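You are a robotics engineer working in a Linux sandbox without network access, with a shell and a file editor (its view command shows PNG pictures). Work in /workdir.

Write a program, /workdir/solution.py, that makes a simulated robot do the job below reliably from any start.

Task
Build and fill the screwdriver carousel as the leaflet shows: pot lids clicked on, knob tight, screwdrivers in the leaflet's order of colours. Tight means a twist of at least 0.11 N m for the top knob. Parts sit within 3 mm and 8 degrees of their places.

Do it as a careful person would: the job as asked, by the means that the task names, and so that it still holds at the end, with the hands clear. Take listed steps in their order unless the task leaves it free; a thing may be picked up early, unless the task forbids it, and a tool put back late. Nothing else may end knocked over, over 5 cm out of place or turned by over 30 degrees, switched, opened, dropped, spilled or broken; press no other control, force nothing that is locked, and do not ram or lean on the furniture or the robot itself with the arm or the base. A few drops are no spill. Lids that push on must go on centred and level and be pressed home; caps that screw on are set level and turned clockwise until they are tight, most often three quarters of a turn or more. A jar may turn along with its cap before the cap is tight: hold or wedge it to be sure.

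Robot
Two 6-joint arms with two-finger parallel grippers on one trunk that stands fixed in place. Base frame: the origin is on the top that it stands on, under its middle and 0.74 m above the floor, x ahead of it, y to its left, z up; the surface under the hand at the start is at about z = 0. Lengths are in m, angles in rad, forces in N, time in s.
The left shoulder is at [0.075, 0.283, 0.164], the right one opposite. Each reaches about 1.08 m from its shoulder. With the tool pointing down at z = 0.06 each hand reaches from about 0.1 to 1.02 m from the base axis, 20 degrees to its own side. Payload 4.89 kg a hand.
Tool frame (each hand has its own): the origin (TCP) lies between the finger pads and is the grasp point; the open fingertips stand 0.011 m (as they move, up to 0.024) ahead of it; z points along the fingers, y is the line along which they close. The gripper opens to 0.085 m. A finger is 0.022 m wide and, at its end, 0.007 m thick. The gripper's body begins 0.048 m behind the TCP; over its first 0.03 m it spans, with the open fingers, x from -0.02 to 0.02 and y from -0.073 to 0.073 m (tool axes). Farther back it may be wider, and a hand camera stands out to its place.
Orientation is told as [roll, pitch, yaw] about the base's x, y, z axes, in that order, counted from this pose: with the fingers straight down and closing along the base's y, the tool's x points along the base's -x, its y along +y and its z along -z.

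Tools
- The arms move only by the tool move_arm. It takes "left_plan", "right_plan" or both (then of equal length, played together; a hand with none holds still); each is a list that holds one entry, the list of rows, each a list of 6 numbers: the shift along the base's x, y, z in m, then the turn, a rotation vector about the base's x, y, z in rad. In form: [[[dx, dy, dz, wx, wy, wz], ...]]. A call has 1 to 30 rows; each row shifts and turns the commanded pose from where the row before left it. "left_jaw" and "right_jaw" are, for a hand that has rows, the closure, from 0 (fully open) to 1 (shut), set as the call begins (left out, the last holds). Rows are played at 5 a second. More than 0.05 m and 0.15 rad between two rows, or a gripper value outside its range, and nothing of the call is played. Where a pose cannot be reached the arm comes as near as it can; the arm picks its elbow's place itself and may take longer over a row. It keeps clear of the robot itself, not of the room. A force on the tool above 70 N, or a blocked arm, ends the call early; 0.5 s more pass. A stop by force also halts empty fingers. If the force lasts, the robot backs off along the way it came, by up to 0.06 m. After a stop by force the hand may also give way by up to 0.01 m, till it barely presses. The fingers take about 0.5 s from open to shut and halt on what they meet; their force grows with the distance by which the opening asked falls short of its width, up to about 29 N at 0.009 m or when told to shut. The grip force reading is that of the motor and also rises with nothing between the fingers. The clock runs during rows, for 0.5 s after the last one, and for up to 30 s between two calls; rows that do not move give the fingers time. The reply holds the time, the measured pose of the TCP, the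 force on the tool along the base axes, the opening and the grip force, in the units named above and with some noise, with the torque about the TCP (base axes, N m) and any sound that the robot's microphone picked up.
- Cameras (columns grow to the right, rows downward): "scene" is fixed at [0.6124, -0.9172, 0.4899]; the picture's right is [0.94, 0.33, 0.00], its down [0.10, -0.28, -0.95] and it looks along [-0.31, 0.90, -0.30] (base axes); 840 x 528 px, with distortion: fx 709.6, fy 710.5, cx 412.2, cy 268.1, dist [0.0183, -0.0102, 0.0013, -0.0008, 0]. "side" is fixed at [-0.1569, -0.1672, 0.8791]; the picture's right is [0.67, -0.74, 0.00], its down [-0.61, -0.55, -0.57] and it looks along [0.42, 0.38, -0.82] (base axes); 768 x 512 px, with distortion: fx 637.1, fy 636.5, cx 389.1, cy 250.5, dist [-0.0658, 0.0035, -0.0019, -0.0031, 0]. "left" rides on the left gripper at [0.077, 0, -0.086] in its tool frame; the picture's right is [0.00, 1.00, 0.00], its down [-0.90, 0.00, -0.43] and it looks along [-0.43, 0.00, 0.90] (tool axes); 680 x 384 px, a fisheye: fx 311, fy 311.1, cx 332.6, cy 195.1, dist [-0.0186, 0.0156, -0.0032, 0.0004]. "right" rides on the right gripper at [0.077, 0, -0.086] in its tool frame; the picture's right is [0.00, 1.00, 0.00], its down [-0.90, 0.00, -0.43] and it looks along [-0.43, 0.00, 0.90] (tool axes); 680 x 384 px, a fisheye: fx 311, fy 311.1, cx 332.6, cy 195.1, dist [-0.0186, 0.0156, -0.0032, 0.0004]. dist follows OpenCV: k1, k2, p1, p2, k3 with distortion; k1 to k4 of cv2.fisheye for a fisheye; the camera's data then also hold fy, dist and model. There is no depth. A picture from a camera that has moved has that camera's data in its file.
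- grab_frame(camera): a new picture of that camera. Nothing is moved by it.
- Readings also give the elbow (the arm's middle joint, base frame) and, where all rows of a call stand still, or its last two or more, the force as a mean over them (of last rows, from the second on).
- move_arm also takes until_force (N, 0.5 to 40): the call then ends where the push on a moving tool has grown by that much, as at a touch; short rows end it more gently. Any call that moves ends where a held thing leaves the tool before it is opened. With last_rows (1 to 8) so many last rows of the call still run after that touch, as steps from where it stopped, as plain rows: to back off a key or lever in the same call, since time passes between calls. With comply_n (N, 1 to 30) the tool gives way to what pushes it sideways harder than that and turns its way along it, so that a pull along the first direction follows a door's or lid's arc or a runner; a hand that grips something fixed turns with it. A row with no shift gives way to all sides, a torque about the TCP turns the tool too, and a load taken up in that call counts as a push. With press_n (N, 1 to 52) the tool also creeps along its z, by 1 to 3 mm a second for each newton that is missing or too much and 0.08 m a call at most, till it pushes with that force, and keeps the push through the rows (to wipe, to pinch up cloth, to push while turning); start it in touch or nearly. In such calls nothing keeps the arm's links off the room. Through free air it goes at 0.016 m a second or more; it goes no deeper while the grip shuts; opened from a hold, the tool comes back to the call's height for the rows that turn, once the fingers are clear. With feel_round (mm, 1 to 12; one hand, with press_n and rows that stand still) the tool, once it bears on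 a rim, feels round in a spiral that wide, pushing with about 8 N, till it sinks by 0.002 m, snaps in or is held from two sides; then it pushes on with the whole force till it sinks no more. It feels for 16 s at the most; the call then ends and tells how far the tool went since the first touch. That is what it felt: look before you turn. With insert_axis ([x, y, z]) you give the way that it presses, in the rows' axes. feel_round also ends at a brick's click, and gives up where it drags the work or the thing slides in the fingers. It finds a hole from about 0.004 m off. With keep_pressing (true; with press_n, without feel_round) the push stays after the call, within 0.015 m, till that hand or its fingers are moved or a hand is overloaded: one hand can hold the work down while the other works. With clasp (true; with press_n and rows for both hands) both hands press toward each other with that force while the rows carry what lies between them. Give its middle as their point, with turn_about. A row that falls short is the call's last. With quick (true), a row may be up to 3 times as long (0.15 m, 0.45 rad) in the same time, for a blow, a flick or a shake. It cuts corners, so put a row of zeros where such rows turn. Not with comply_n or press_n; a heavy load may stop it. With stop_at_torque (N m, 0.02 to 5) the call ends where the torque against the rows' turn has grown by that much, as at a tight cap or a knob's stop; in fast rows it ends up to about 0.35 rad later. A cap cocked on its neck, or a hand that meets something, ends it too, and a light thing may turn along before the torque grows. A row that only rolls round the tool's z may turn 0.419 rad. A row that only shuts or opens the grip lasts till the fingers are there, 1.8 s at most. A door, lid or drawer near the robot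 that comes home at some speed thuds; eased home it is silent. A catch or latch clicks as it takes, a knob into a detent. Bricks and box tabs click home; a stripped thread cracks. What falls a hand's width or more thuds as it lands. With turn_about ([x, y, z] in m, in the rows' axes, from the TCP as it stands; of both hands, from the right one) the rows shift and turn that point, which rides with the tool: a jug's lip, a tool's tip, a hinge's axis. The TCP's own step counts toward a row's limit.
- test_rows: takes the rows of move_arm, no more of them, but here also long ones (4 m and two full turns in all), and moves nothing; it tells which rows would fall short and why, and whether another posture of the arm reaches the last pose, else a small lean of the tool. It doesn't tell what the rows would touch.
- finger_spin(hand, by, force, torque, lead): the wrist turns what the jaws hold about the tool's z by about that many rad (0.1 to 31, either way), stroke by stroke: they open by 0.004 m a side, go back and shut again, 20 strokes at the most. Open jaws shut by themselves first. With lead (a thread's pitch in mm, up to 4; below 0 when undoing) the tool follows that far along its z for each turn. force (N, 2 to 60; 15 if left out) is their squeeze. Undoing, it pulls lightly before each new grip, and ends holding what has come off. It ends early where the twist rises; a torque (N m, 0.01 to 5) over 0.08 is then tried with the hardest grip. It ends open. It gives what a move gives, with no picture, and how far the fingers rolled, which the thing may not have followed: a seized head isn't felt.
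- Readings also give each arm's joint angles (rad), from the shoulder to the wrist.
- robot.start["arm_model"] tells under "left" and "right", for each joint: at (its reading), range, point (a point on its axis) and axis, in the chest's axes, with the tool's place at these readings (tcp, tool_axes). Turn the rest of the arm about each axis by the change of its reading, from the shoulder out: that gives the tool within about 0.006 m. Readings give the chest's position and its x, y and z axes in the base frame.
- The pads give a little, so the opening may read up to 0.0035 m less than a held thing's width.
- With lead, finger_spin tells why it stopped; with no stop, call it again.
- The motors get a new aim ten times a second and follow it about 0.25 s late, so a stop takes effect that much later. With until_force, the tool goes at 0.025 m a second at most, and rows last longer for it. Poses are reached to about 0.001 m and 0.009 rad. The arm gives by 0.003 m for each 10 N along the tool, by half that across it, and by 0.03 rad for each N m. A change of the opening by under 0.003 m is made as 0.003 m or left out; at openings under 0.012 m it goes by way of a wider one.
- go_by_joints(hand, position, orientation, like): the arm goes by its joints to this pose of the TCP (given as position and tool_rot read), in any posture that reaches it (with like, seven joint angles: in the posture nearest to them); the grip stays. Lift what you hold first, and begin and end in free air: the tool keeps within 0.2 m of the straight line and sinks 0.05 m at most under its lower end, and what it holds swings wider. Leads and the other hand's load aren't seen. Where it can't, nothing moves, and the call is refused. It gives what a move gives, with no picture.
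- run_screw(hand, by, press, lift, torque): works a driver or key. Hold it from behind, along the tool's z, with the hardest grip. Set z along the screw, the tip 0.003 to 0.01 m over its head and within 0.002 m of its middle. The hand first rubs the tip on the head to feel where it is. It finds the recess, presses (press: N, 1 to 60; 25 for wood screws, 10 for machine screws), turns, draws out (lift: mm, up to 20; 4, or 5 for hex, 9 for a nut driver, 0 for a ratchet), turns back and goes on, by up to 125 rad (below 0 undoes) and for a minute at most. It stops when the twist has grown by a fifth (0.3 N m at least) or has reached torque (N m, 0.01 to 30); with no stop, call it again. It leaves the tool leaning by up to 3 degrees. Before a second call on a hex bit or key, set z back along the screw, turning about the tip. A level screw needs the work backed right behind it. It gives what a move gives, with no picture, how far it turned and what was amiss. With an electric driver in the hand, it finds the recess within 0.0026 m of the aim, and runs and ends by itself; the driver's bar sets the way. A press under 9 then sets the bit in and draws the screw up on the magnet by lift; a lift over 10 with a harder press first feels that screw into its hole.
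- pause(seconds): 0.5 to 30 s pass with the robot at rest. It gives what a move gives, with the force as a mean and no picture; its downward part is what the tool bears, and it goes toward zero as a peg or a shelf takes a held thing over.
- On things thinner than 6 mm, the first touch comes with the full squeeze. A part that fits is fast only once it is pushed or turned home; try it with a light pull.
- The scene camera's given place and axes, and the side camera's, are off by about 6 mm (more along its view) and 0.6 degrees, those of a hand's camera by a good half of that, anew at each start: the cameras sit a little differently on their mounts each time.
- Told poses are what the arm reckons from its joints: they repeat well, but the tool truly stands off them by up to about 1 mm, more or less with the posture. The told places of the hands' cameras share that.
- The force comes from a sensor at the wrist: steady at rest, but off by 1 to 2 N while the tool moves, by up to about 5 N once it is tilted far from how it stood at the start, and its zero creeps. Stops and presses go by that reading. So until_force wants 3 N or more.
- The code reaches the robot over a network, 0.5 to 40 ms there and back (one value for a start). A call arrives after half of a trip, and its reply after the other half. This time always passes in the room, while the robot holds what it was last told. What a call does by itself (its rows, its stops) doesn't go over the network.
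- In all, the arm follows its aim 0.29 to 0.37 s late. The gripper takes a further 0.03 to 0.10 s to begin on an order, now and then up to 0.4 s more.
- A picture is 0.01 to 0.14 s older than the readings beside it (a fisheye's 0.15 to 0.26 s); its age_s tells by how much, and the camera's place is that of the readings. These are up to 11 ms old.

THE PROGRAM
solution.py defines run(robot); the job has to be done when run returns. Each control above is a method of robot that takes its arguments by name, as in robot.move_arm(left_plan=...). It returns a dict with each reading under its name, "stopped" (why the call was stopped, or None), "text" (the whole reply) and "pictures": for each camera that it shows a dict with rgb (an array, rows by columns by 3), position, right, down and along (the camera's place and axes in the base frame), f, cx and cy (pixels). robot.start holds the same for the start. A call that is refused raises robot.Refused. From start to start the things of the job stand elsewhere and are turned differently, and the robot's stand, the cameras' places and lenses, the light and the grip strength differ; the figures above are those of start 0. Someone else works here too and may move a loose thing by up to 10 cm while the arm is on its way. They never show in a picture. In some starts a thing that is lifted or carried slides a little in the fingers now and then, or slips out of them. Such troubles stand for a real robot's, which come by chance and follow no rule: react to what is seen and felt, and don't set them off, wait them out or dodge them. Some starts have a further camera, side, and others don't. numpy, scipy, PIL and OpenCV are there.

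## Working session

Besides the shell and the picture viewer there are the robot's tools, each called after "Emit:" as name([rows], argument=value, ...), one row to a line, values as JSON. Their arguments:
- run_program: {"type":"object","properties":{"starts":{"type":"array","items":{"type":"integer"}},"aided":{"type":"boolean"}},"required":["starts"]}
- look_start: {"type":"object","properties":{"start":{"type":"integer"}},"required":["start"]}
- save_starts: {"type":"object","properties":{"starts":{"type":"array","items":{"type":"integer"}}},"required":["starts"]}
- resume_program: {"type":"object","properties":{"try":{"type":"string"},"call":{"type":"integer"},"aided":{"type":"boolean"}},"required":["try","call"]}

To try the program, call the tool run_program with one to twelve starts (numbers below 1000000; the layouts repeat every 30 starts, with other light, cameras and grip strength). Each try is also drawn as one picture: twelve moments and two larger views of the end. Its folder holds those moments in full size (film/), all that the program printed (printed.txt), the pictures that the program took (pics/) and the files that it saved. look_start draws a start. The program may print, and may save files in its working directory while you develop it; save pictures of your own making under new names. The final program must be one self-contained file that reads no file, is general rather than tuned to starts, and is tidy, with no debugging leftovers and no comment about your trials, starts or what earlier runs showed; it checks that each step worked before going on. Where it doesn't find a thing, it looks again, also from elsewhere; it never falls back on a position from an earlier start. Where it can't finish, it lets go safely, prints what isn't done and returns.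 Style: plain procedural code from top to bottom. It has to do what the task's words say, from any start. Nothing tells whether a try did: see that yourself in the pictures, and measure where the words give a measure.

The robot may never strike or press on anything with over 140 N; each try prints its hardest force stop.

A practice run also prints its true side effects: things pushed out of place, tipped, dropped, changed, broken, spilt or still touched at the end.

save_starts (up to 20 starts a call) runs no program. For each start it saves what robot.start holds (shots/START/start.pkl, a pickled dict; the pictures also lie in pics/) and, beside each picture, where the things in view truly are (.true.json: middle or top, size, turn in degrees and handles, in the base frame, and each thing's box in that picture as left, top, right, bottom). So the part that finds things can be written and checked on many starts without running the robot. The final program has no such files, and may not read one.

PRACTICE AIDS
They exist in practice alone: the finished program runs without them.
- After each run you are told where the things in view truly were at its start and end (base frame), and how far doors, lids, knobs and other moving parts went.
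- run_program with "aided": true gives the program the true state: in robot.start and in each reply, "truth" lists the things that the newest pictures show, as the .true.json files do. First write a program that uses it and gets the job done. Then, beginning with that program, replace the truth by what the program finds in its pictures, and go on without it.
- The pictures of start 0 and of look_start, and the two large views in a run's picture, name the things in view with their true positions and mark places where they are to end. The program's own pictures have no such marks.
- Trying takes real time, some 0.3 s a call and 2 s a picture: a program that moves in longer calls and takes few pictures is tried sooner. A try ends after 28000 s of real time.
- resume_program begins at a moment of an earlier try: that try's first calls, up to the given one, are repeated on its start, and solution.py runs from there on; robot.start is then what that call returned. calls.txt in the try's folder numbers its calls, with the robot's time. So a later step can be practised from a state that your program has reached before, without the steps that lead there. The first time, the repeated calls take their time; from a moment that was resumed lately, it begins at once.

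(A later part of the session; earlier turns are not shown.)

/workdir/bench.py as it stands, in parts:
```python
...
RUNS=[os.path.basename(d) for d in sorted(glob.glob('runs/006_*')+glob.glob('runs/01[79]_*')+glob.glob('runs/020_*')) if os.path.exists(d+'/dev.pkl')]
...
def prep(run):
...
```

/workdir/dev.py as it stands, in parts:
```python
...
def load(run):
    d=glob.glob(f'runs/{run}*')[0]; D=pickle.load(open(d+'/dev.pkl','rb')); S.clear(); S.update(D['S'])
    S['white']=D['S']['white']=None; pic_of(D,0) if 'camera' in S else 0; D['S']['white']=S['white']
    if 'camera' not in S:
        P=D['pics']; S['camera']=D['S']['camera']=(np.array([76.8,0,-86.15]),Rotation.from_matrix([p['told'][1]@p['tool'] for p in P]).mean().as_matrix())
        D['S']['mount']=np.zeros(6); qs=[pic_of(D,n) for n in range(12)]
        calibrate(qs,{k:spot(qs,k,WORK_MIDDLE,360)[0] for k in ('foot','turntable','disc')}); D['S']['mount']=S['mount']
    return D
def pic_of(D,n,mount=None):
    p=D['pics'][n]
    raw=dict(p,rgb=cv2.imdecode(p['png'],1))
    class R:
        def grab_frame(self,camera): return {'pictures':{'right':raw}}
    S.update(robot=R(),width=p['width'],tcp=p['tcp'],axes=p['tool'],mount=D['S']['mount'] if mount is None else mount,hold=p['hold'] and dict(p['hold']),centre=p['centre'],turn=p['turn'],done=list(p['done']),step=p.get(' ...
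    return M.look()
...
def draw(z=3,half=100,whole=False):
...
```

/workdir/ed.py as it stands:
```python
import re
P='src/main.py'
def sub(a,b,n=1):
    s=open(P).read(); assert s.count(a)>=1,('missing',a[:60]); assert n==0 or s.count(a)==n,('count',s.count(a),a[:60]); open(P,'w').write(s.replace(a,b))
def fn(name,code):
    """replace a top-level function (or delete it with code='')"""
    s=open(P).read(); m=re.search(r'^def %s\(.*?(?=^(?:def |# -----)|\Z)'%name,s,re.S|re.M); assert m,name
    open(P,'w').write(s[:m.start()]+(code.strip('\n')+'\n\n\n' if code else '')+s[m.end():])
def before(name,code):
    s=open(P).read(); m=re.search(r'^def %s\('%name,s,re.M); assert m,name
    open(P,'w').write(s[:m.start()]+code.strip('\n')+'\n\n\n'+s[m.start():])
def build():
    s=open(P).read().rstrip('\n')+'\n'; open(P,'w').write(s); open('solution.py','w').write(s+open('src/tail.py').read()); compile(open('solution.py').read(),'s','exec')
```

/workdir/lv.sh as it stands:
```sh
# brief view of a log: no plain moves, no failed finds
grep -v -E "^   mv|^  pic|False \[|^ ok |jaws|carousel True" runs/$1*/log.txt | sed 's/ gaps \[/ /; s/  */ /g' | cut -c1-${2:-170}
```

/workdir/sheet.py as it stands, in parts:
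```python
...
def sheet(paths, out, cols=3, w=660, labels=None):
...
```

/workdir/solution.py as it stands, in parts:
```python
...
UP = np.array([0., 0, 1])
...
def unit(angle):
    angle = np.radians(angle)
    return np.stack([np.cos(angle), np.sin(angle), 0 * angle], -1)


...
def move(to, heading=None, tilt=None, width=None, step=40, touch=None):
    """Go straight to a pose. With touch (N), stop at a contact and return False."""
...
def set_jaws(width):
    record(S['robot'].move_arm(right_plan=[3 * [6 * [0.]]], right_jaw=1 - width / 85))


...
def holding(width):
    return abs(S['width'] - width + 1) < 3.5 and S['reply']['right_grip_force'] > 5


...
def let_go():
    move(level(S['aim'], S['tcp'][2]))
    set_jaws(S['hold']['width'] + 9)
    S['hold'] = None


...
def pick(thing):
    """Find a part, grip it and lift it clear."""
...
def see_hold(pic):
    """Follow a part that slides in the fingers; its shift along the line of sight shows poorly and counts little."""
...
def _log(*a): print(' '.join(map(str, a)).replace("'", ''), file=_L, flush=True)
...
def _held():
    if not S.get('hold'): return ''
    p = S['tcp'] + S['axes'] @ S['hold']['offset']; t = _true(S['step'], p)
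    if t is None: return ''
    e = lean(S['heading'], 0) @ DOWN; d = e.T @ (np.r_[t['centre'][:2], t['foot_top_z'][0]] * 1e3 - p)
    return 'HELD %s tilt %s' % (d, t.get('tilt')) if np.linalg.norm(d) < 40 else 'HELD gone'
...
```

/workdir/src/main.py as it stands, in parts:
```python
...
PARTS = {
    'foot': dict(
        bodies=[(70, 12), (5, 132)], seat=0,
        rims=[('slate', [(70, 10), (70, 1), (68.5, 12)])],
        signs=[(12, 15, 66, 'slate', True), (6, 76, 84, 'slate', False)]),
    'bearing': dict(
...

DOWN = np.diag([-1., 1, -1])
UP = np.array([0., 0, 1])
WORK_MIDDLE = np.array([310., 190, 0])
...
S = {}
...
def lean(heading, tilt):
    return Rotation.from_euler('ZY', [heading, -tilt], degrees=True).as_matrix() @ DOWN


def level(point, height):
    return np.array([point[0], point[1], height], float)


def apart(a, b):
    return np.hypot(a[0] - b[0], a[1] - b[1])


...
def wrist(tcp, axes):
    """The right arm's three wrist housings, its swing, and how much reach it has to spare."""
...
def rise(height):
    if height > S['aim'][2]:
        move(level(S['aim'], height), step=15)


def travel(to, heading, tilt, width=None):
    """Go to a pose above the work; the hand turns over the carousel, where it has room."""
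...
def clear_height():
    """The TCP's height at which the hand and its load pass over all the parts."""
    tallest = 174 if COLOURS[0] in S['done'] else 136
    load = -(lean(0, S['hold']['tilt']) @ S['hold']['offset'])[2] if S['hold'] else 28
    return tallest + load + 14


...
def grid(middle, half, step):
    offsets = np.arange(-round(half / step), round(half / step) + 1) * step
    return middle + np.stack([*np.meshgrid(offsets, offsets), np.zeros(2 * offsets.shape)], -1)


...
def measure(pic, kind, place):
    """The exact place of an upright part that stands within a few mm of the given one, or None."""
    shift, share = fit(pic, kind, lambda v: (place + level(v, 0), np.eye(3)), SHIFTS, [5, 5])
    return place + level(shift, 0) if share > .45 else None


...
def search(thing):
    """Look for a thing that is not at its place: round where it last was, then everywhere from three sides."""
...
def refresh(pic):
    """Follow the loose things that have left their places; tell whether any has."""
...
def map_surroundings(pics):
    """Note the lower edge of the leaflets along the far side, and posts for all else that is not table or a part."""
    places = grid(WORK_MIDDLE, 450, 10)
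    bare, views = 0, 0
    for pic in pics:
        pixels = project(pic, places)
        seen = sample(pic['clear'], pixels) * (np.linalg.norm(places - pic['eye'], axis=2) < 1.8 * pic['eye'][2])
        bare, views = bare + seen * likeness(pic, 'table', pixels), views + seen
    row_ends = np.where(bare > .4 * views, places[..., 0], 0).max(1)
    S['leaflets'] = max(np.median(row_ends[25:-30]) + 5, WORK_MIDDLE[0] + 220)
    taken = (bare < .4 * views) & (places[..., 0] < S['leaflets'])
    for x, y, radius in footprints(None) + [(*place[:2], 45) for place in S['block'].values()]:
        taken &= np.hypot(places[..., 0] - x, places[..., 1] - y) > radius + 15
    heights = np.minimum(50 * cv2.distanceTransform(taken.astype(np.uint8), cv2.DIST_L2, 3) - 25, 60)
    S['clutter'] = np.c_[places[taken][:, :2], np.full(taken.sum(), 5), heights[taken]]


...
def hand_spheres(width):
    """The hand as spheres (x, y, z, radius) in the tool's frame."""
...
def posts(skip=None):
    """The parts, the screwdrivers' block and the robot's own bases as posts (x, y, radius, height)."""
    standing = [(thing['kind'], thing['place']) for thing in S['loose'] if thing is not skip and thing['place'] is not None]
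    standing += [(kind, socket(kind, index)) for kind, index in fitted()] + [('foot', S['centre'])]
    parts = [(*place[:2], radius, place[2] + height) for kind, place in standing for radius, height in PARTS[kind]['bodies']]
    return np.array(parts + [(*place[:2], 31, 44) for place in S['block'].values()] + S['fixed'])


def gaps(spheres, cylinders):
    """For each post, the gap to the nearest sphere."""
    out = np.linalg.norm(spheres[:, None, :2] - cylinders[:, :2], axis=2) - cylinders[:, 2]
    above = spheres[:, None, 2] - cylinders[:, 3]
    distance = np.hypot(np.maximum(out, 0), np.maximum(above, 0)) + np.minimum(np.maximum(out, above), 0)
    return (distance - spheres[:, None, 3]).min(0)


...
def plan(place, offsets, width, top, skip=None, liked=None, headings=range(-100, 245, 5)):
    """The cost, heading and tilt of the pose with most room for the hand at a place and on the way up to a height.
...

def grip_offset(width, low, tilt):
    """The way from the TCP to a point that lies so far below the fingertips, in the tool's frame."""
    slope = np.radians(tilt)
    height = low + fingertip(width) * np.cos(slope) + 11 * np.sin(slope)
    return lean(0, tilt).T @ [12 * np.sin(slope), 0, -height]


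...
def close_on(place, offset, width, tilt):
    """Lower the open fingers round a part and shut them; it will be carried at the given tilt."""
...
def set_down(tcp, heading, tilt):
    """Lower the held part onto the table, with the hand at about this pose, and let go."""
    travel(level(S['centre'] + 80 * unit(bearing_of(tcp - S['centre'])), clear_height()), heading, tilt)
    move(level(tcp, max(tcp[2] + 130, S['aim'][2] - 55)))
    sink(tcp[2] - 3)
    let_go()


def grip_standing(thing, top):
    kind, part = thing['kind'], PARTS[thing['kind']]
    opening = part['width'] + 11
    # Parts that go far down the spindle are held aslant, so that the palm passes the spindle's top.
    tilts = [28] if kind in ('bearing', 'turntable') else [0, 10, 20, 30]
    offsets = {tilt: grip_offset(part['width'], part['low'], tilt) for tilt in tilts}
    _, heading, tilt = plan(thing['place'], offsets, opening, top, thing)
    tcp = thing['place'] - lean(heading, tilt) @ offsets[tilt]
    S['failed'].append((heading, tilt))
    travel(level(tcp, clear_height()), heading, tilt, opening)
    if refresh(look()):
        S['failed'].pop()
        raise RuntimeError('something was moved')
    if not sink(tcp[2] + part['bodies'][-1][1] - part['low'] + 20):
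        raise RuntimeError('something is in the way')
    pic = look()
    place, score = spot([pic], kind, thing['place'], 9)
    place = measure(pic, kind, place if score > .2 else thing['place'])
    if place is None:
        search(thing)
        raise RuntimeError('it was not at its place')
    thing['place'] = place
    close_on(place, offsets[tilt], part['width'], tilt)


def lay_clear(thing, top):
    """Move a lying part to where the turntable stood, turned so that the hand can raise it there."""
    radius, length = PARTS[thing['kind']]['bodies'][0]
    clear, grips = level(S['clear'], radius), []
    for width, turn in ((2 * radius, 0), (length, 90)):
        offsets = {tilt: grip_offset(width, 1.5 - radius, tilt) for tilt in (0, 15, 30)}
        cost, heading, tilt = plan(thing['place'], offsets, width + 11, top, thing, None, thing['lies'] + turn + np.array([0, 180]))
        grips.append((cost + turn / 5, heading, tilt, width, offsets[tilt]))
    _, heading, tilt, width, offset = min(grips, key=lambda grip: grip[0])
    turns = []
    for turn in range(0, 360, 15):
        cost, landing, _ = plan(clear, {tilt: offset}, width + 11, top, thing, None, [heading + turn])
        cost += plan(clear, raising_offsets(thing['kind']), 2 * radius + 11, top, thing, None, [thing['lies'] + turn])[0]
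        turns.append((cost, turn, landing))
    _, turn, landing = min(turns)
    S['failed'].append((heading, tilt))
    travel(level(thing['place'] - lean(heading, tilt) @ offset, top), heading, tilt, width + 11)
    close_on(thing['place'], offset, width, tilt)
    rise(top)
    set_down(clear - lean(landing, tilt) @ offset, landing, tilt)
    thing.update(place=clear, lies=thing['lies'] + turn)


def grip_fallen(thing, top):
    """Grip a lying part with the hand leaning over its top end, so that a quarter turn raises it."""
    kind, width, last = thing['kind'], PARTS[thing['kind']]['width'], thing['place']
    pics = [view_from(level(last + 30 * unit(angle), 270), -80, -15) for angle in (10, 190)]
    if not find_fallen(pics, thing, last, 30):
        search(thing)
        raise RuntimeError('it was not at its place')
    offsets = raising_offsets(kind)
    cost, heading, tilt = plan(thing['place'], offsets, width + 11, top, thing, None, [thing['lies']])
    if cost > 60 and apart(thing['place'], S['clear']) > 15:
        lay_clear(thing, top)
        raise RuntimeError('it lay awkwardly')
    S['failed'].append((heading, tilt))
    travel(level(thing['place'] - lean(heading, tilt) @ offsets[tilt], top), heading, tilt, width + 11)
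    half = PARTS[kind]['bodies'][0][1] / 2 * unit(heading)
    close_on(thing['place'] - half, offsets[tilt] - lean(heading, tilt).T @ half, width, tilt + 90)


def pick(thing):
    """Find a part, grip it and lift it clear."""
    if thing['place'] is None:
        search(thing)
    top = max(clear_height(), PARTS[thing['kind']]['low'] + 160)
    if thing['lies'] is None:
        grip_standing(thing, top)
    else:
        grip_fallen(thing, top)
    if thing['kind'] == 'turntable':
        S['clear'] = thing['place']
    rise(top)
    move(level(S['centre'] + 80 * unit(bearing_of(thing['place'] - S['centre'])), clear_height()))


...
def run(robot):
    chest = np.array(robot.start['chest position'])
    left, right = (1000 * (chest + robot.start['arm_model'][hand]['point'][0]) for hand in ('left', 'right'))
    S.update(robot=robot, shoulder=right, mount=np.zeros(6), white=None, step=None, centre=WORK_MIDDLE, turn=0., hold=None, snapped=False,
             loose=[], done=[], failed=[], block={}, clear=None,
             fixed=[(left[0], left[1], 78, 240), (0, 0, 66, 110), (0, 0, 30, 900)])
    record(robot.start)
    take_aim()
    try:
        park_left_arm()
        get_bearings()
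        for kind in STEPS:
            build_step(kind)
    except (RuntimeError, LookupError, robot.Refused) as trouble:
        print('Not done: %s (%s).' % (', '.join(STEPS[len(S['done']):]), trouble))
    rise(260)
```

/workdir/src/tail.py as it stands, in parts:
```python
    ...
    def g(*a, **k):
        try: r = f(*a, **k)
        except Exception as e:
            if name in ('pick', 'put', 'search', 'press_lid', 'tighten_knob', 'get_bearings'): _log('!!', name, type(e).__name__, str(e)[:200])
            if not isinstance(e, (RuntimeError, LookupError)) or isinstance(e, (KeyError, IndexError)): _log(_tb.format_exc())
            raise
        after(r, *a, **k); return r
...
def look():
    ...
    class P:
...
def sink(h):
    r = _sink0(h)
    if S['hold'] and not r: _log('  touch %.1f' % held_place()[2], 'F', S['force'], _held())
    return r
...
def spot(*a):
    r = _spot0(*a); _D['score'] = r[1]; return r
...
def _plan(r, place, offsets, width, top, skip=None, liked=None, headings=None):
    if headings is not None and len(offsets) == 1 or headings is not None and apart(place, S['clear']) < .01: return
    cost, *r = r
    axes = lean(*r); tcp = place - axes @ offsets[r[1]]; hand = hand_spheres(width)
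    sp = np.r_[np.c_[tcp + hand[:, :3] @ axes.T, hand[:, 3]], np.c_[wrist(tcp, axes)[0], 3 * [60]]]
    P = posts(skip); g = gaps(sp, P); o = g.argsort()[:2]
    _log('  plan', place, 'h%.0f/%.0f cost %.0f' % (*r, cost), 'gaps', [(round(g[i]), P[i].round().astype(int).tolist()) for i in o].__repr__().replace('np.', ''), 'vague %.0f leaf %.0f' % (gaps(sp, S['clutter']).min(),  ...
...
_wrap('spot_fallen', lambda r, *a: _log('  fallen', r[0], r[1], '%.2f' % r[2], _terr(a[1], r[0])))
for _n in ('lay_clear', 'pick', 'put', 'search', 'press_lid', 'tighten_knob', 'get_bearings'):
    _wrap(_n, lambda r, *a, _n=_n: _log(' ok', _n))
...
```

```bash
cd /workdir && python3 - <<'E'
from ed import *
sub("np.median(row_ends[25:-30]) + 5,","np.median(row_ends[25:-30]),")
before('grip_offset','''
def free_place(thing):
    """The place on the table that has most room round it for the hand."""
    places, others = grid(WORK_MIDDLE, 180, 10).reshape(-1, 3), np.r_[posts(thing), S['clutter']]
    reaches = others[:, 2] + np.clip(others[:, 3], 0, 120) / 2
    room = (np.linalg.norm(places[:, None, :2] - others[:, :2], axis=2) - reaches).min(1)
    return places[(np.minimum(room, 60) - np.linalg.norm(places - WORK_MIDDLE, axis=1) / 20).argmax()]
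''')
fn('grip_standing','''
def plan_grip(thing, tilts, top):
    """The cost, heading and tilt of the best grip on an upright part, and the way from the TCP to the part."""
    part = PARTS[thing['kind']]
    offsets = {tilt: grip_offset(part['width'], part['low'], tilt) for tilt in tilts}
    cost, heading, tilt = plan(thing['place'], offsets, part['width'] + 11, top, thing)
    return cost, heading, tilt, offsets[tilt]


def grip_standing(thing, tilts, top):
    kind, part = thing['kind'], PARTS[thing['kind']]
    _, heading, tilt, offset = plan_grip(thing, tilts, top)
    tcp = thing['place'] - lean(heading, tilt) @ offset
    S['failed'].append((heading, tilt))
    travel(level(tcp, clear_height()), heading, tilt, part['width'] + 11)
    if refresh(look()):
        S['failed'].pop()
        raise RuntimeError('something was moved')
    if not sink(tcp[2] + part['bodies'][-1][1] - part['low'] + 20):
        raise RuntimeError('something is in the way')
    pic = look()
    place, score = spot([pic], kind, thing['place'], 9)
    place = measure(pic, kind, place if score > .2 else thing['place'])
    if place is None:
        search(thing)
        raise RuntimeError('it was not at its place')
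    thing['place'] = place
    close_on(place, offset, part['width'], tilt)


def stand_clear(thing, top):
    """Move an upright part to a free place, where the hand can take it aslant."""
    grip_standing(thing, ANY_TILT, top)
    rise(top)
    place, hold = free_place(thing), S['hold']
    _, heading, tilt = plan(place, {hold['tilt']: hold['offset']}, hold['width'] + 9, top, thing)
    set_down(place - lean(heading, tilt) @ hold['offset'], heading, tilt)
    thing['place'] = place
''')
sub("clear, grips = level(S['clear'], radius), []","clear, grips = level(free_place(thing), radius), []")
sub('"""Move a lying part to where the turntable stood, turned','"""Move a lying part to a free place, turned')
sub("apart(thing['place'], S['clear']) > 15","apart(thing['place'], free_place(thing)) > 15")
sub("""    if thing['lies'] is None:
        grip_standing(thing, top)
    else:
        grip_fallen(thing, top)
    if thing['kind'] == 'turntable':
        S['clear'] = thing['place']
""","""    if thing['lies'] is not None:
        grip_fallen(thing, top)
    elif thing['kind'] in ('bearing', 'turntable'):
        if plan_grip(thing, ASLANT, top)[0] > 110 and apart(thing['place'], free_place(thing)) > 15:
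            stand_clear(thing, top)
        grip_standing(thing, ASLANT, top)
    else:
        grip_standing(thing, ANY_TILT, top)
""")
sub(" clear=None,","")
sub("DOWN = np.diag","""# Parts that go far down the spindle are held aslant, so that the palm passes the spindle's top.
ASLANT, ANY_TILT = [28], [0, 10, 20, 30]

DOWN = np.diag""")
s=open('src/tail.py').read()
s=s.replace("if headings is not None and len(offsets) == 1 or headings is not None and apart(place, S['clear']) < .01: return","if headings is not None and (len(offsets) == 1 or apart(place, skip['place']) > .01): return").replace("for _n in ('lay_clear',","for _n in ('stand_clear', 'lay_clear',")
open('src/tail.py','w').write(s)
build()
E
cat > b6.py <<'E'
from bench import *
for r in RUNS:
    D,pics=prep(r); S.update(pickle.load(open(f'v/s_{r}.pkl','rb'))); map_surroundings(pics); pickle.dump({k:v for k,v in S.items() if k not in('robot','reply')},open(f'v/s_{r}.pkl','wb'))
    b=S['loose'][2]; c0=plan_grip(b,ASLANT,178)[0]; c1=plan_grip(b,ANY_TILT,178)[:3] if c0>110 else ''; f=free_place(b); t0=plan_grip(S['loose'][0],ASLANT,178)[0]; b['place']=f
    print(r[4:],S['leaflets'],'turntable %.0f bearing %.0f'%(t0,c0),c1,f,'%.0f'%plan_grip(b,ASLANT,178)[0])
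E
python3 b6.py; sh lv.sh 019_start13 | sed -n '/STEP knob/,/STEP green/p' | head -16; grep -n -B5 -A3 "fell short" runs/019_start21/log.txt | cut -c1-170
```

```text
start10 550.0 turntable 11 bearing 12  [420. 230.   0.] 11
start22 550.0 turntable 11 bearing 11  [390. 290.   0.] 11
start3 540.0 turntable 11 bearing 13  [480. 320.   0.] 11
start4 540.0 turntable 11 bearing 12  [440. 250.   0.] 11
start5 540.0 turntable 11 bearing 118 (np.float64(16.81001381568494), 95.0, 10) [130. 210.   0.] 12
start6 540.0 turntable 11 bearing 13  [370. 210.   0.] 12
start7 530.0 turntable 11 bearing 12  [490. 190.   0.] 11
start8 550.0 turntable 11 bearing 13  [490. 210.   0.] 11
start9 540.0 turntable 11 bearing 13  [470. 190.   0.] 11
start11 540.0 turntable 11 bearing 943 (np.float64(202.94229088431433), 105.0, 10) [370. 210.   0.] 11
start13 540.0 turntable 11 bearing 11  [400. 220.   0.] 11
start16 530.0 turntable 11 bearing 11  [420. 280.   0.] 11
start18 540.0 turntable 11 bearing 11  [160. 190.   0.] 12
start21 550.0 turntable 11 bearing 77  [180.  20.   0.] 11
start23 550.0 turntable 11 bearing 11  [410. 260.   0.] 11
start71 540.0 turntable 11 bearing 962 (np.float64(193.77841352577192), 100.0, 10) [370. 210.   0.] 11
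start72 540.0 turntable 11 bearing 12  [380. 250.   0.] 11
start74 540.0 turntable 11 bearing 37  [480. 250.   0.] 11
start75 550.0 turntable 11 bearing 11  [380. 200.   0.] 11
start77 530.0 turntable 11 bearing 12  [350. 260.   0.] 11
start79 540.0 turntable 11 bearing 13  [150. 150.   0.] 12
start80 540.0 turntable 11 bearing 433 (np.float64(104.39781141816859), 155.0, 0) [370. 200.   0.] 11
start84 550.0 turntable 11 bearing 13  [460. 250.   0.] 11
start85 550.0 turntable 11 bearing 13  [400. 190.   0.] 11
start86 550.0 turntable 11 bearing 12  [470. 280.   0.] 11
== STEP knob t 676.7 call 338
 plan [442. -33.5 0. ] h-70/30 cost 15 (29, [295, 129, 58, 104]), (42, [295, 129, 68, 29])] vague 12 spare 236
 measure knob [440.5 -24.5 0. ] -> None share 0.29 
 find knob True [440.5 -29. 0. ] 0.67 3
!! pick RuntimeError it was not at its place
 plan [440.5 -29. 0. ] h-95/30 cost 16 (71, [295, 129, 58, 104]), (78, [315, 90, 15, 54])] vague 28 spare 187
 measure knob [443.5 -23. 0. ] -> None share 0.19 
 find knob True [440.5 -29. 0. ] 0.70 3
!! pick RuntimeError it was not at its place
 plan [440.5 -29. 0. ] h150/10 cost 40 (123, [295, 129, 58, 104]), (127, [295, 129, 70, 12])] vague -12 spare 276
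 measure knob [440.5 -33.5 0. ] -> [1.5 1.4 0. ] share 1.00 
 plan [294.6 129.1 123. ] h55/10 cost 4 (14, [295, 129, 5, 132]), (16, [295, 129, 14, 116])] vague 54 spare 291
 measure disc [294.6 129.1 96. ] -> [-0.3 -0.2 0. ] share 0.87 ERR [-0.7 -0.1] z0 96 tilt 0 yaw 12.0
 hold ([0., 0.2, 0.4], 0.9) [ 2.5 0. -30.4] 
 touch 123.7 F [-0.2 -4. 4. ] 
 * [fingers rolled: 18.326, strokes: 7] 
67-  find teal False [296.5 355.    6. ] 0.09 1
68-   mv c38 t72 [214.  425.8  55. ] h90/28 d [ 0.7 -0.5  0.7] F [ 0.8 -0.8  0.4] Tz 0.07 w45.2  
69-  pic 13
70-  measure bearing [214.  431.5   0. ] -> [0.1 0.5 0. ] share 0.69 ERR [0.1 0. ] z0 0 tilt 0 yaw -139.0
71-   mv c40 t74 [214.1 426.4  55.2] h90/28 d [ 0.1 -0.2 -0.3] F [ 0.8 -1.   0.3] Tz 0.06 w45.2  
72:!! pick RuntimeError the arm fell short
73-  plan [214.1 432.    0. ] h150/28 cost 95 gaps [(3, [296, 355, 8, 114]), (5, [253, 356, 31, 44])] vague 76 spare 33
74-   mv c42 t78 [214.3 426.4 178. ] h90/28 d [-0.1 -0.2 -0.5] F [ 0.7 -1.  -0.2] Tz 0.02 w45.2  
75-   mv c43 t81 [280.1 115.  178. ] h90/28 d [-0.4  0.6 -0.8] F [ 0.8 -1.2  0.1] Tz 0.03 w45.2  
```

```bash
cd /workdir && cat > b7.py <<'E'
from bench import *
for r in ('019_start11','020_start80'):
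    S.clear(); S.update(pickle.load(open(f'v/s_{r}.pkl','rb'))); b=S['loose'][2]; print(r,b['place'])
    for h,t in ((105,10),(90,0),(90,10),(110,0),(-90,0),(130,0),(155,0),(-70,0)):
        off=grip_offset(34,1,t); c=plan(b['place'],{t:off},45,178,b,None,[h])[0]; axes=lean(h,t); tcp=b['place']-axes@off; hand=hand_spheres(45)
        sp=np.r_[np.c_[tcp+hand[:,:3]@axes.T,hand[:,3]],np.c_[wrist(tcp,axes)[0],3*[60]]]; P=posts(b); g=gaps(sp,P); o=g.argsort()[:2]
        print('  ',h,t,'%.0f'%c,[(round(g[i]),P[i].round().astype(int).tolist()) for i in o],'spare %.0f %.0f'%(wrist(tcp,axes)[2],wrist(level(tcp,178),axes)[2]),'roll %.0f'%(h-wrist(tcp,axes)[1]))
D=load('019_start13'); ims=[]
ns=[n for n,p in enumerate(D['pics']) if p['step']=='knob' and p['tcp'][2]<90]
for n in ns:
    p=pic_of(D,n); c=np.array([442,-32,0.]); print(n,spot([p],'knob',c,9),spot([p],'knob',c,1.5),measure(p,'knob',c)); ims.append(draw(2,100))
sheet(ims,'v/a.png',3,400)
E
python3 b7.py
```

```text
019_start11 [271.  452.5   0. ]
   105 10 203 [(2, [216, 397, 8, 114]), (2, [261, 392, 31, 44])] spare 35 3 roll 39
   90 0 8756 [(-3, [261, 352, 8, 114]), (3, [261, 392, 8, 114])] spare -4 -38 roll 22
   90 10 930 [(-19, [261, 352, 8, 114]), (1, [261, 392, 8, 114])] spare 40 8 roll 23
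   110 0 8611 [(4, [216, 397, 31, 44]), (4, [261, 392, 31, 44])] spare -4 -38 roll 42
   -90 0 8632 [(1, [261, 392, 8, 114]), (12, [216, 397, 31, 44])] spare -4 -38 roll -158
   130 0 8920 [(-6, [261, 392, 31, 44]), (2, [216, 397, 8, 114])] spare -4 -38 roll 62
   155 0 9337 [(-9, [261, 392, 31, 44]), (-9, [261, 392, 8, 114])] spare -4 -38 roll 87
   -70 0 8614 [(4, [216, 397, 31, 44]), (4, [261, 392, 31, 44])] spare -4 -38 roll -138
020_start80 [193. 427.   0.]
   105 10 1584 [(-17, [216, 315, 8, 114]), (-9, [60, 420, 78, 240])] spare 77 44 roll 35
   90 0 1080 [(-14, [60, 420, 78, 240]), (3, [216, 358, 8, 114])] spare 36 0 roll 18
   90 10 1285 [(-14, [60, 420, 78, 240]), (-5, [216, 315, 8, 114])] spare 81 47 roll 19
   110 0 1204 [(-13, [60, 420, 78, 240]), (-6, [216, 358, 8, 114])] spare 36 0 roll 38
   -90 0 1041 [(-14, [60, 420, 78, 240]), (13, [216, 358, 8, 114])] spare 36 0 roll -162
   130 0 489 [(-5, [261, 359, 8, 114]), (-2, [60, 420, 78, 240])] spare 36 0 roll 58
   155 0 104 [(1, [60, 420, 78, 240]), (5, [216, 358, 31, 44])] spare 36 0 roll 83
   -70 0 961 [(-13, [60, 420, 78, 240]), (9, [216, 358, 8, 114])] spare 36 0 roll -142
56 (array([440.5, -23. ,   0. ]), np.float32(0.5950673)) (array([440.5, -30.5,   0. ]), np.float32(0.49584147)) [441.87 -31.7    0.  ]
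61 (array([443.5, -23. ,   0. ]), np.float32(0.58653706)) (array([440.5, -30.5,   0. ]), np.float32(0.4217655)) [442.15 -31.57   0.  ]
66 (array([440.5, -33.5,   0. ]), np.float32(0.99957377)) (array([440.5, -33.5,   0. ]), np.float32(0.99957377)) [442.04 -32.13   0.  ]
```

View /workdir/v/a.png

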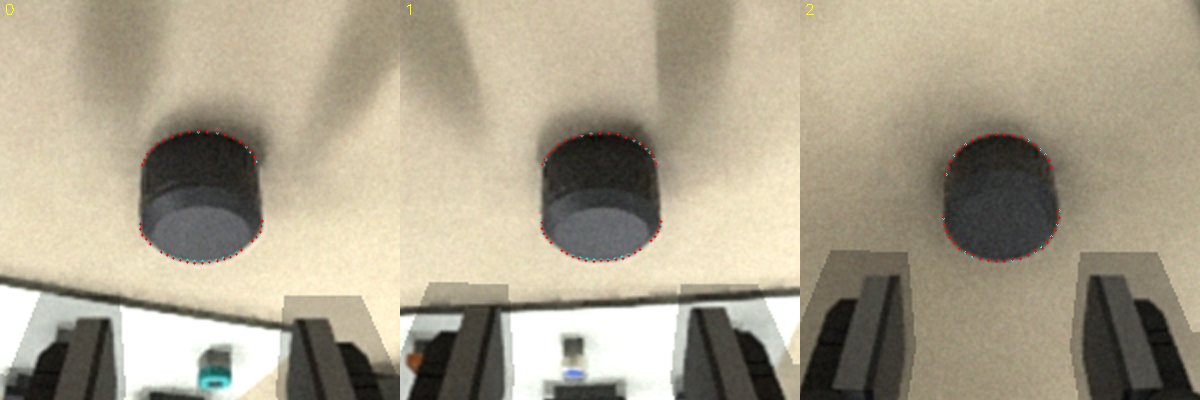

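```bash
cd /workdir && python3 - <<'E'
from ed import *
sub("""    place, score = spot([pic], kind, thing['place'], 9)
    place = measure(pic, kind, place if score > .2 else thing['place'])
    if place is None:
""","""    place, score = spot([pic], kind, thing['place'], 9)
    place = measure(pic, kind, place) if score > .2 else None
    if place is None:
        place = measure(pic, kind, thing['place'])
    if place is None:
""")
build()
E
cat > exp3.py <<'E'
_bs = build_step
def _get(thing):
    S.update(step=thing['kind'], failed=[])
    for _ in range(7):
        try:
            pick(thing); return True
        except RuntimeError as e:
            if S['hold'] and holding(S['hold']['width']): set_down(*S['hold']['home'])
            S['hold'] = None
def build_step(kind):
    if S.get('over'): return
    S['over'] = True
    _bs('bearing'); _bs('turntable')
    rng = np.random.default_rng(int(S['centre'][0] * 100))
    for kind in ('column', 'pot'):
        thing = next(t for t in S['loose'] if t['kind'] == kind)
        _log('== STEP', kind, 'call', _D['calls'] + _D['n'] - 1)
        try:
            for round_ in range(4 if kind == 'column' else 3):
                if not _get(thing): _log('!! GAVE UP'); break
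                pic = look(); see_hold(pic); _log('  GOT', _held())
                home = free_place(thing) + 45 * unit(rng.uniform(0, 360)); h = S['hold']
                _, heading, tilt = plan(home, {h['tilt']: h['offset']}, 33, 180, thing)
                tcp = home - lean(heading, tilt) @ h['offset']
                travel(level(S['centre'], clear_height()), heading, tilt); move(level(tcp, clear_height())); _log('  GOT2', _held()); see_hold(look())
                if round_ == (3 if kind == 'column' else 2):
                    sink(tcp[2] - 3); let_go(); thing.update(place=home, lies=None); break
                move(level(tcp, tcp[2] + 45), heading, tilt + (-25 if tilt > 15 else 25) * (1 if kind == 'column' else 1.5)); set_jaws(50); S['hold'] = None
                thing.update(place=home, lies=None); rise(200); _log('!! DROP', kind, home)
        except LookupError as e: _log('!! LOST', e)
E
cat exp3.py >> solution.py
```

```text
(no output)
```

Emit:
run_program(starts=[11,20,23,14,5], aided=true)

```text
start 11: the program ran to its end; ended at 929 s after 443 calls; force stops 0; side effects: none; picture: runs/021_start11/film.png
truly, at the start (base frame, m): carousel foot middle [0.265, 0.12, 0.066], turned -91.0 degrees; thrust bearing middle [0.272, 0.453, 0.005], turned -159.0 degrees; lower turntable middle [0.44, 0.02, 0.013], turned -90.0 degrees; screw pot middle [0.114, 0.006, 0.012], turned -74.0 degrees; screw pot middle [0.106, 0.093, 0.012], turned 156.0 degrees; screw pot middle [0.46, 0.208, 0.012], turned -34.0 degrees; column middle [0.56, -0.099, 0.025], turned 104.0 degrees; holder disc middle [0.439, 0.322, 0.01], turned -2.0 degrees; red screwdriver middle [0.26, 0.352, 0.06], turned -92.0 degrees; orange screwdriver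 middle [0.214, 0.311, 0.06], turned -92.0 degrees; yellow screwdriver middle [0.257, 0.268, 0.06], turned -92.0 degrees; green screwdriver middle [0.217, 0.395, 0.06], turned -92.0 degrees; teal screwdriver middle [0.261, 0.394, 0.06], turned -92.0 degrees; blue screwdriver middle [0.216, 0.353, 0.06], turned -92.0 degrees; purple screwdriver middle [0.258, 0.31, 0.06], turned -92.0 degrees; pink screwdriver middle [0.213, 0.269, 0.06], turned -92.0 degrees
truly, at the end (base frame, m): carousel foot middle [0.265, 0.12, 0.066], turned -91.0 degrees; thrust bearing middle [0.265, 0.12, 0.017], turned 154.0 degrees; lower turntable middle [0.265, 0.12, 0.034], turned -69.0 degrees; screw pot middle [0.114, 0.006, 0.012], turned -74.0 degrees; screw pot middle [0.456, 0.079, 0.014], turned 150.0 degrees; screw pot middle [0.46, 0.208, 0.012], turned -34.0 degrees; column middle [0.411, 0.193, 0.025], turned -48.0 degrees; holder disc middle [0.439, 0.322, 0.01], turned -2.0 degrees; red screwdriver middle [0.26, 0.352, 0.06], turned -92.0 degrees; orange screwdriver middle [0.214, 0.311, 0.06], turned -92.0 degrees; yellow screwdriver middle [0.257, 0.268, 0.06], turned -92.0 degrees; green screwdriver middle [0.217, 0.395, 0.06], turned -92.0 degrees; teal screwdriver middle [0.261, 0.394, 0.06], turned -92.0 degrees; blue screwdriver middle [0.216, 0.353, 0.06], turned -92.0 degrees; purple screwdriver middle [0.258, 0.31, 0.06], turned -92.0 degrees; pink screwdriver middle [0.213, 0.269, 0.06], turned -92.0 degrees

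start 20: the program ran to its end; ended at 709 s after 366 calls; force stops 0; side effects: none; picture: runs/021_start20/film.png
truly, at the start (base frame, m): carousel foot middle [0.28, 0.115, 0.066], turned -90.0 degrees; thrust bearing middle [0.194, 0.428, 0.005], turned -57.0 degrees; lower turntable middle [0.443, 0.06, 0.013], turned -90.0 degrees; screw pot middle [0.088, -0.007, 0.012], turned 113.0 degrees; screw pot middle [0.34, -0.016, 0.012], turned -14.0 degrees; screw pot middle [0.153, -0.086, 0.012], turned -9.0 degrees; column middle [0.516, 0.16, 0.025], turned 159.0 degrees; holder disc middle [0.446, 0.283, 0.01], turned -77.0 degrees; red screwdriver middle [0.261, 0.316, 0.06], turned -90.0 degrees; orange screwdriver middle [0.217, 0.274, 0.06], turned -90.0 degrees; yellow screwdriver middle [0.261, 0.232, 0.06], turned -90.0 degrees; green screwdriver middle [0.217, 0.358, 0.06], turned -90.0 degrees; teal screwdriver middle [0.261, 0.358, 0.06], turned -90.0 degrees; blue screwdriver middle [0.217, 0.316, 0.06], turned -90.0 degrees; purple screwdriver middle [0.261, 0.274, 0.06], turned -90.0 degrees; pink screwdriver middle [0.217, 0.232, 0.06], turned -90.0 degrees
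truly, at the end (base frame, m):

start 23: the program ran to its end; ended at 897 s after 495 calls; force stops 0; side effects: none; picture: runs/021_start23/film.png
truly, at the start (base frame, m): carousel foot middle [0.224, 0.115, 0.066], turned 88.0 degrees; thrust bearing middle [0.428, 0.239, 0.005], turned -153.0 degrees; lower turntable middle [0.452, 0.056, 0.013], turned -92.0 degrees; screw pot middle [0.397, 0.174, 0.012], turned 59.0 degrees; screw pot middle [0.338, 0.051, 0.012], turned -172.0 degrees; screw pot middle [0.2, -0.057, 0.012], turned -132.0 degrees; column middle [0.565, -0.101, 0.025], turned 92.0 degrees; holder disc middle [0.412, 0.427, 0.01], turned 112.0 degrees; red screwdriver middle [0.293, 0.324, 0.06], turned -103.0 degrees; orange screwdriver middle [0.24, 0.293, 0.06], turned -103.0 degrees; yellow screwdriver middle [0.273, 0.242, 0.06], turned -103.0 degrees; green screwdriver middle [0.259, 0.375, 0.06], turned -103.0 degrees; teal screwdriver middle [0.302, 0.365, 0.06], turned -103.0 degrees; blue screwdriver middle [0.25, 0.334, 0.06], turned -103.0 degrees; purple screwdriver middle [0.283, 0.283, 0.06], turned -103.0 degrees; pink screwdriver middle [0.23, 0.253, 0.06], turned -103.0 degrees
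truly, at the end (base frame, m): carousel foot middle [0.224, 0.115, 0.066], turned 88.0 degrees; thrust bearing middle [0.224, 0.115, 0.017], turned -143.0 degrees; lower turntable middle [0.224, 0.115, 0.034], turned -72.0 degrees; screw pot middle [0.46, 0.207, 0.012], turned -117.0 degrees; screw pot middle [0.407, 0.29, 0.012], turned 95.0 degrees; screw pot middle [0.2, -0.057, 0.012], turned -132.0 degrees; column middle [0.34, 0.319, 0.01], turned -136.0 degrees; holder disc middle [0.412, 0.427, 0.01], turned 112.0 degrees; red screwdriver middle [0.293, 0.324, 0.06], turned -103.0 degrees; orange screwdriver middle [0.24, 0.293, 0.06], turned -103.0 degrees; yellow screwdriver middle [0.273, 0.242, 0.06], turned -103.0 degrees; green screwdriver middle [0.259, 0.375, 0.06], turned -103.0 degrees; teal screwdriver middle [0.302, 0.365, 0.06], turned -103.0 degrees; blue screwdriver middle [0.25, 0.334, 0.06], turned -103.0 degrees; purple screwdriver middle [0.283, 0.283, 0.06], turned -103.0 degrees; pink screwdriver middle [0.23, 0.253, 0.06], turned -103.0 degrees

start 14: the program ran to its end; ended at 489 s after 269 calls; force stops 0; side effects: none; picture: runs/021_start14/film.png
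truly, at the start (base frame, m): carousel foot middle [0.273, 0.177, 0.066], turned -91.0 degrees; thrust bearing middle [0.301, 0.465, 0.005], turned 51.0 degrees; lower turntable middle [0.444, 0.114, 0.013], turned -97.0 degrees; screw pot middle [0.124, -0.005, 0.012], turned -142.0 degrees; screw pot middle [0.28, 0.024, 0.012], turned -125.0 degrees; screw pot middle [0.121, 0.114, 0.012], turned 169.0 degrees; column middle [0.538, -0.027, 0.025], turned 168.0 degrees; holder disc middle [0.399, 0.342, 0.01], turned -166.0 degrees; red screwdriver middle [0.227, 0.384, 0.06], turned -106.0 degrees; orange screwdriver middle [0.173, 0.356, 0.06], turned -106.0 degrees; yellow screwdriver middle [0.204, 0.304, 0.06], turned -106.0 degrees; green screwdriver middle [0.197, 0.437, 0.06], turned -106.0 degrees; teal screwdriver middle [0.239, 0.425, 0.06], turned -106.0 degrees; blue screwdriver middle [0.185, 0.396, 0.06], turned -106.0 degrees; purple screwdriver middle [0.216, 0.344, 0.06], turned -106.0 degrees; pink screwdriver middle [0.162, 0.316, 0.06], turned -106.0 degrees
truly, at the end (base frame, m): carousel foot middle [0.273, 0.177, 0.066], turned -91.0 degrees; thrust bearing middle [0.272, 0.177, 0.017], turned -18.0 degrees; lower turntable middle [0.272, 0.177, 0.034], turned -82.0 degrees; screw pot middle [0.124, -0.005, 0.012], turned -142.0 degrees; screw pot middle [0.28, 0.024, 0.012], turned -125.0 degrees; screw pot middle [0.446, 0.109, 0.014], turned -45.0 degrees; column middle [0.351, 0.16, 0.024], turned -101.0 degrees; holder disc middle [0.399, 0.342, 0.01], turned -166.0 degrees; red screwdriver middle [0.227, 0.384, 0.06], turned -106.0 degrees; orange screwdriver middle [0.173, 0.356, 0.06], turned -106.0 degrees; yellow screwdriver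 middle [0.204, 0.304, 0.06], turned -106.0 degrees; green screwdriver middle [0.197, 0.437, 0.06], turned -106.0 degrees; teal screwdriver middle [0.239, 0.425, 0.06], turned -106.0 degrees; blue screwdriver middle [0.185, 0.396, 0.06], turned -106.0 degrees; purple screwdriver middle [0.216, 0.344, 0.06], turned -106.0 degrees; pink screwdriver middle [0.162, 0.316, 0.06], turned -106.0 degrees

start 5: the program ran to its end; ended at 659 s after 333 calls; force stops 0; side effects: none; picture: runs/021_start5/film.png
truly, at the start (base frame, m): carousel foot middle [0.28, 0.111, 0.066], turned -84.0 degrees; thrust bearing middle [0.306, 0.421, 0.005], turned -22.0 degrees; lower turntable middle [0.45, 0.096, 0.013], turned -89.0 degrees; screw pot middle [0.127, 0.119, 0.012], turned 102.0 degrees; screw pot middle [0.206, -0.031, 0.012], turned 151.0 degrees; screw pot middle [0.38, -0.045, 0.012], turned -76.0 degrees; column middle [0.457, -0.003, 0.025], turned -106.0 degrees; holder disc middle [0.437, 0.277, 0.01], turned 105.0 degrees; red screwdriver middle [0.276, 0.317, 0.06], turned -80.0 degrees; orange screwdriver middle [0.24, 0.268, 0.06], turned -80.0 degrees; yellow screwdriver middle [0.291, 0.234, 0.06], turned -80.0 degrees; green screwdriver middle [0.226, 0.35, 0.06], turned -80.0 degrees; teal screwdriver middle [0.269, 0.358, 0.06], turned -80.0 degrees; blue screwdriver middle [0.233, 0.309, 0.06], turned -80.0 degrees; purple screwdriver middle [0.283, 0.275, 0.06], turned -80.0 degrees; pink screwdriver middle [0.247, 0.226, 0.06], turned -80.0 degrees
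truly, at the end (base frame, m): carousel foot middle [0.28, 0.111, 0.066], turned -84.0 degrees; thrust bearing middle [0.28, 0.111, 0.017], turned -114.0 degrees; lower turntable middle [0.279, 0.111, 0.034], turned -74.0 degrees; screw pot middle [0.127, 0.119, 0.012], turned 102.0 degrees; screw pot middle [0.475, 0.101, 0.012], turned -168.0 degrees; screw pot middle [0.38, -0.045, 0.012], turned -76.0 degrees; column middle [0.409, 0.194, 0.025], turned 8.0 degrees; holder disc middle [0.437, 0.277, 0.01], turned 105.0 degrees; red screwdriver middle [0.276, 0.317, 0.06], turned -80.0 degrees; orange screwdriver middle [0.24, 0.268, 0.06], turned -80.0 degrees; yellow screwdriver middle [0.291, 0.234, 0.06], turned -80.0 degrees; green screwdriver middle [0.226, 0.35, 0.06], turned -80.0 degrees; teal screwdriver middle [0.269, 0.358, 0.06], turned -80.0 degrees; blue screwdriver middle [0.233, 0.309, 0.06], turned -80.0 degrees; purple screwdriver middle [0.283, 0.275, 0.06], turned -80.0 degrees; pink screwdriver middle [0.247, 0.226, 0.06], turned -80.0 degrees
```

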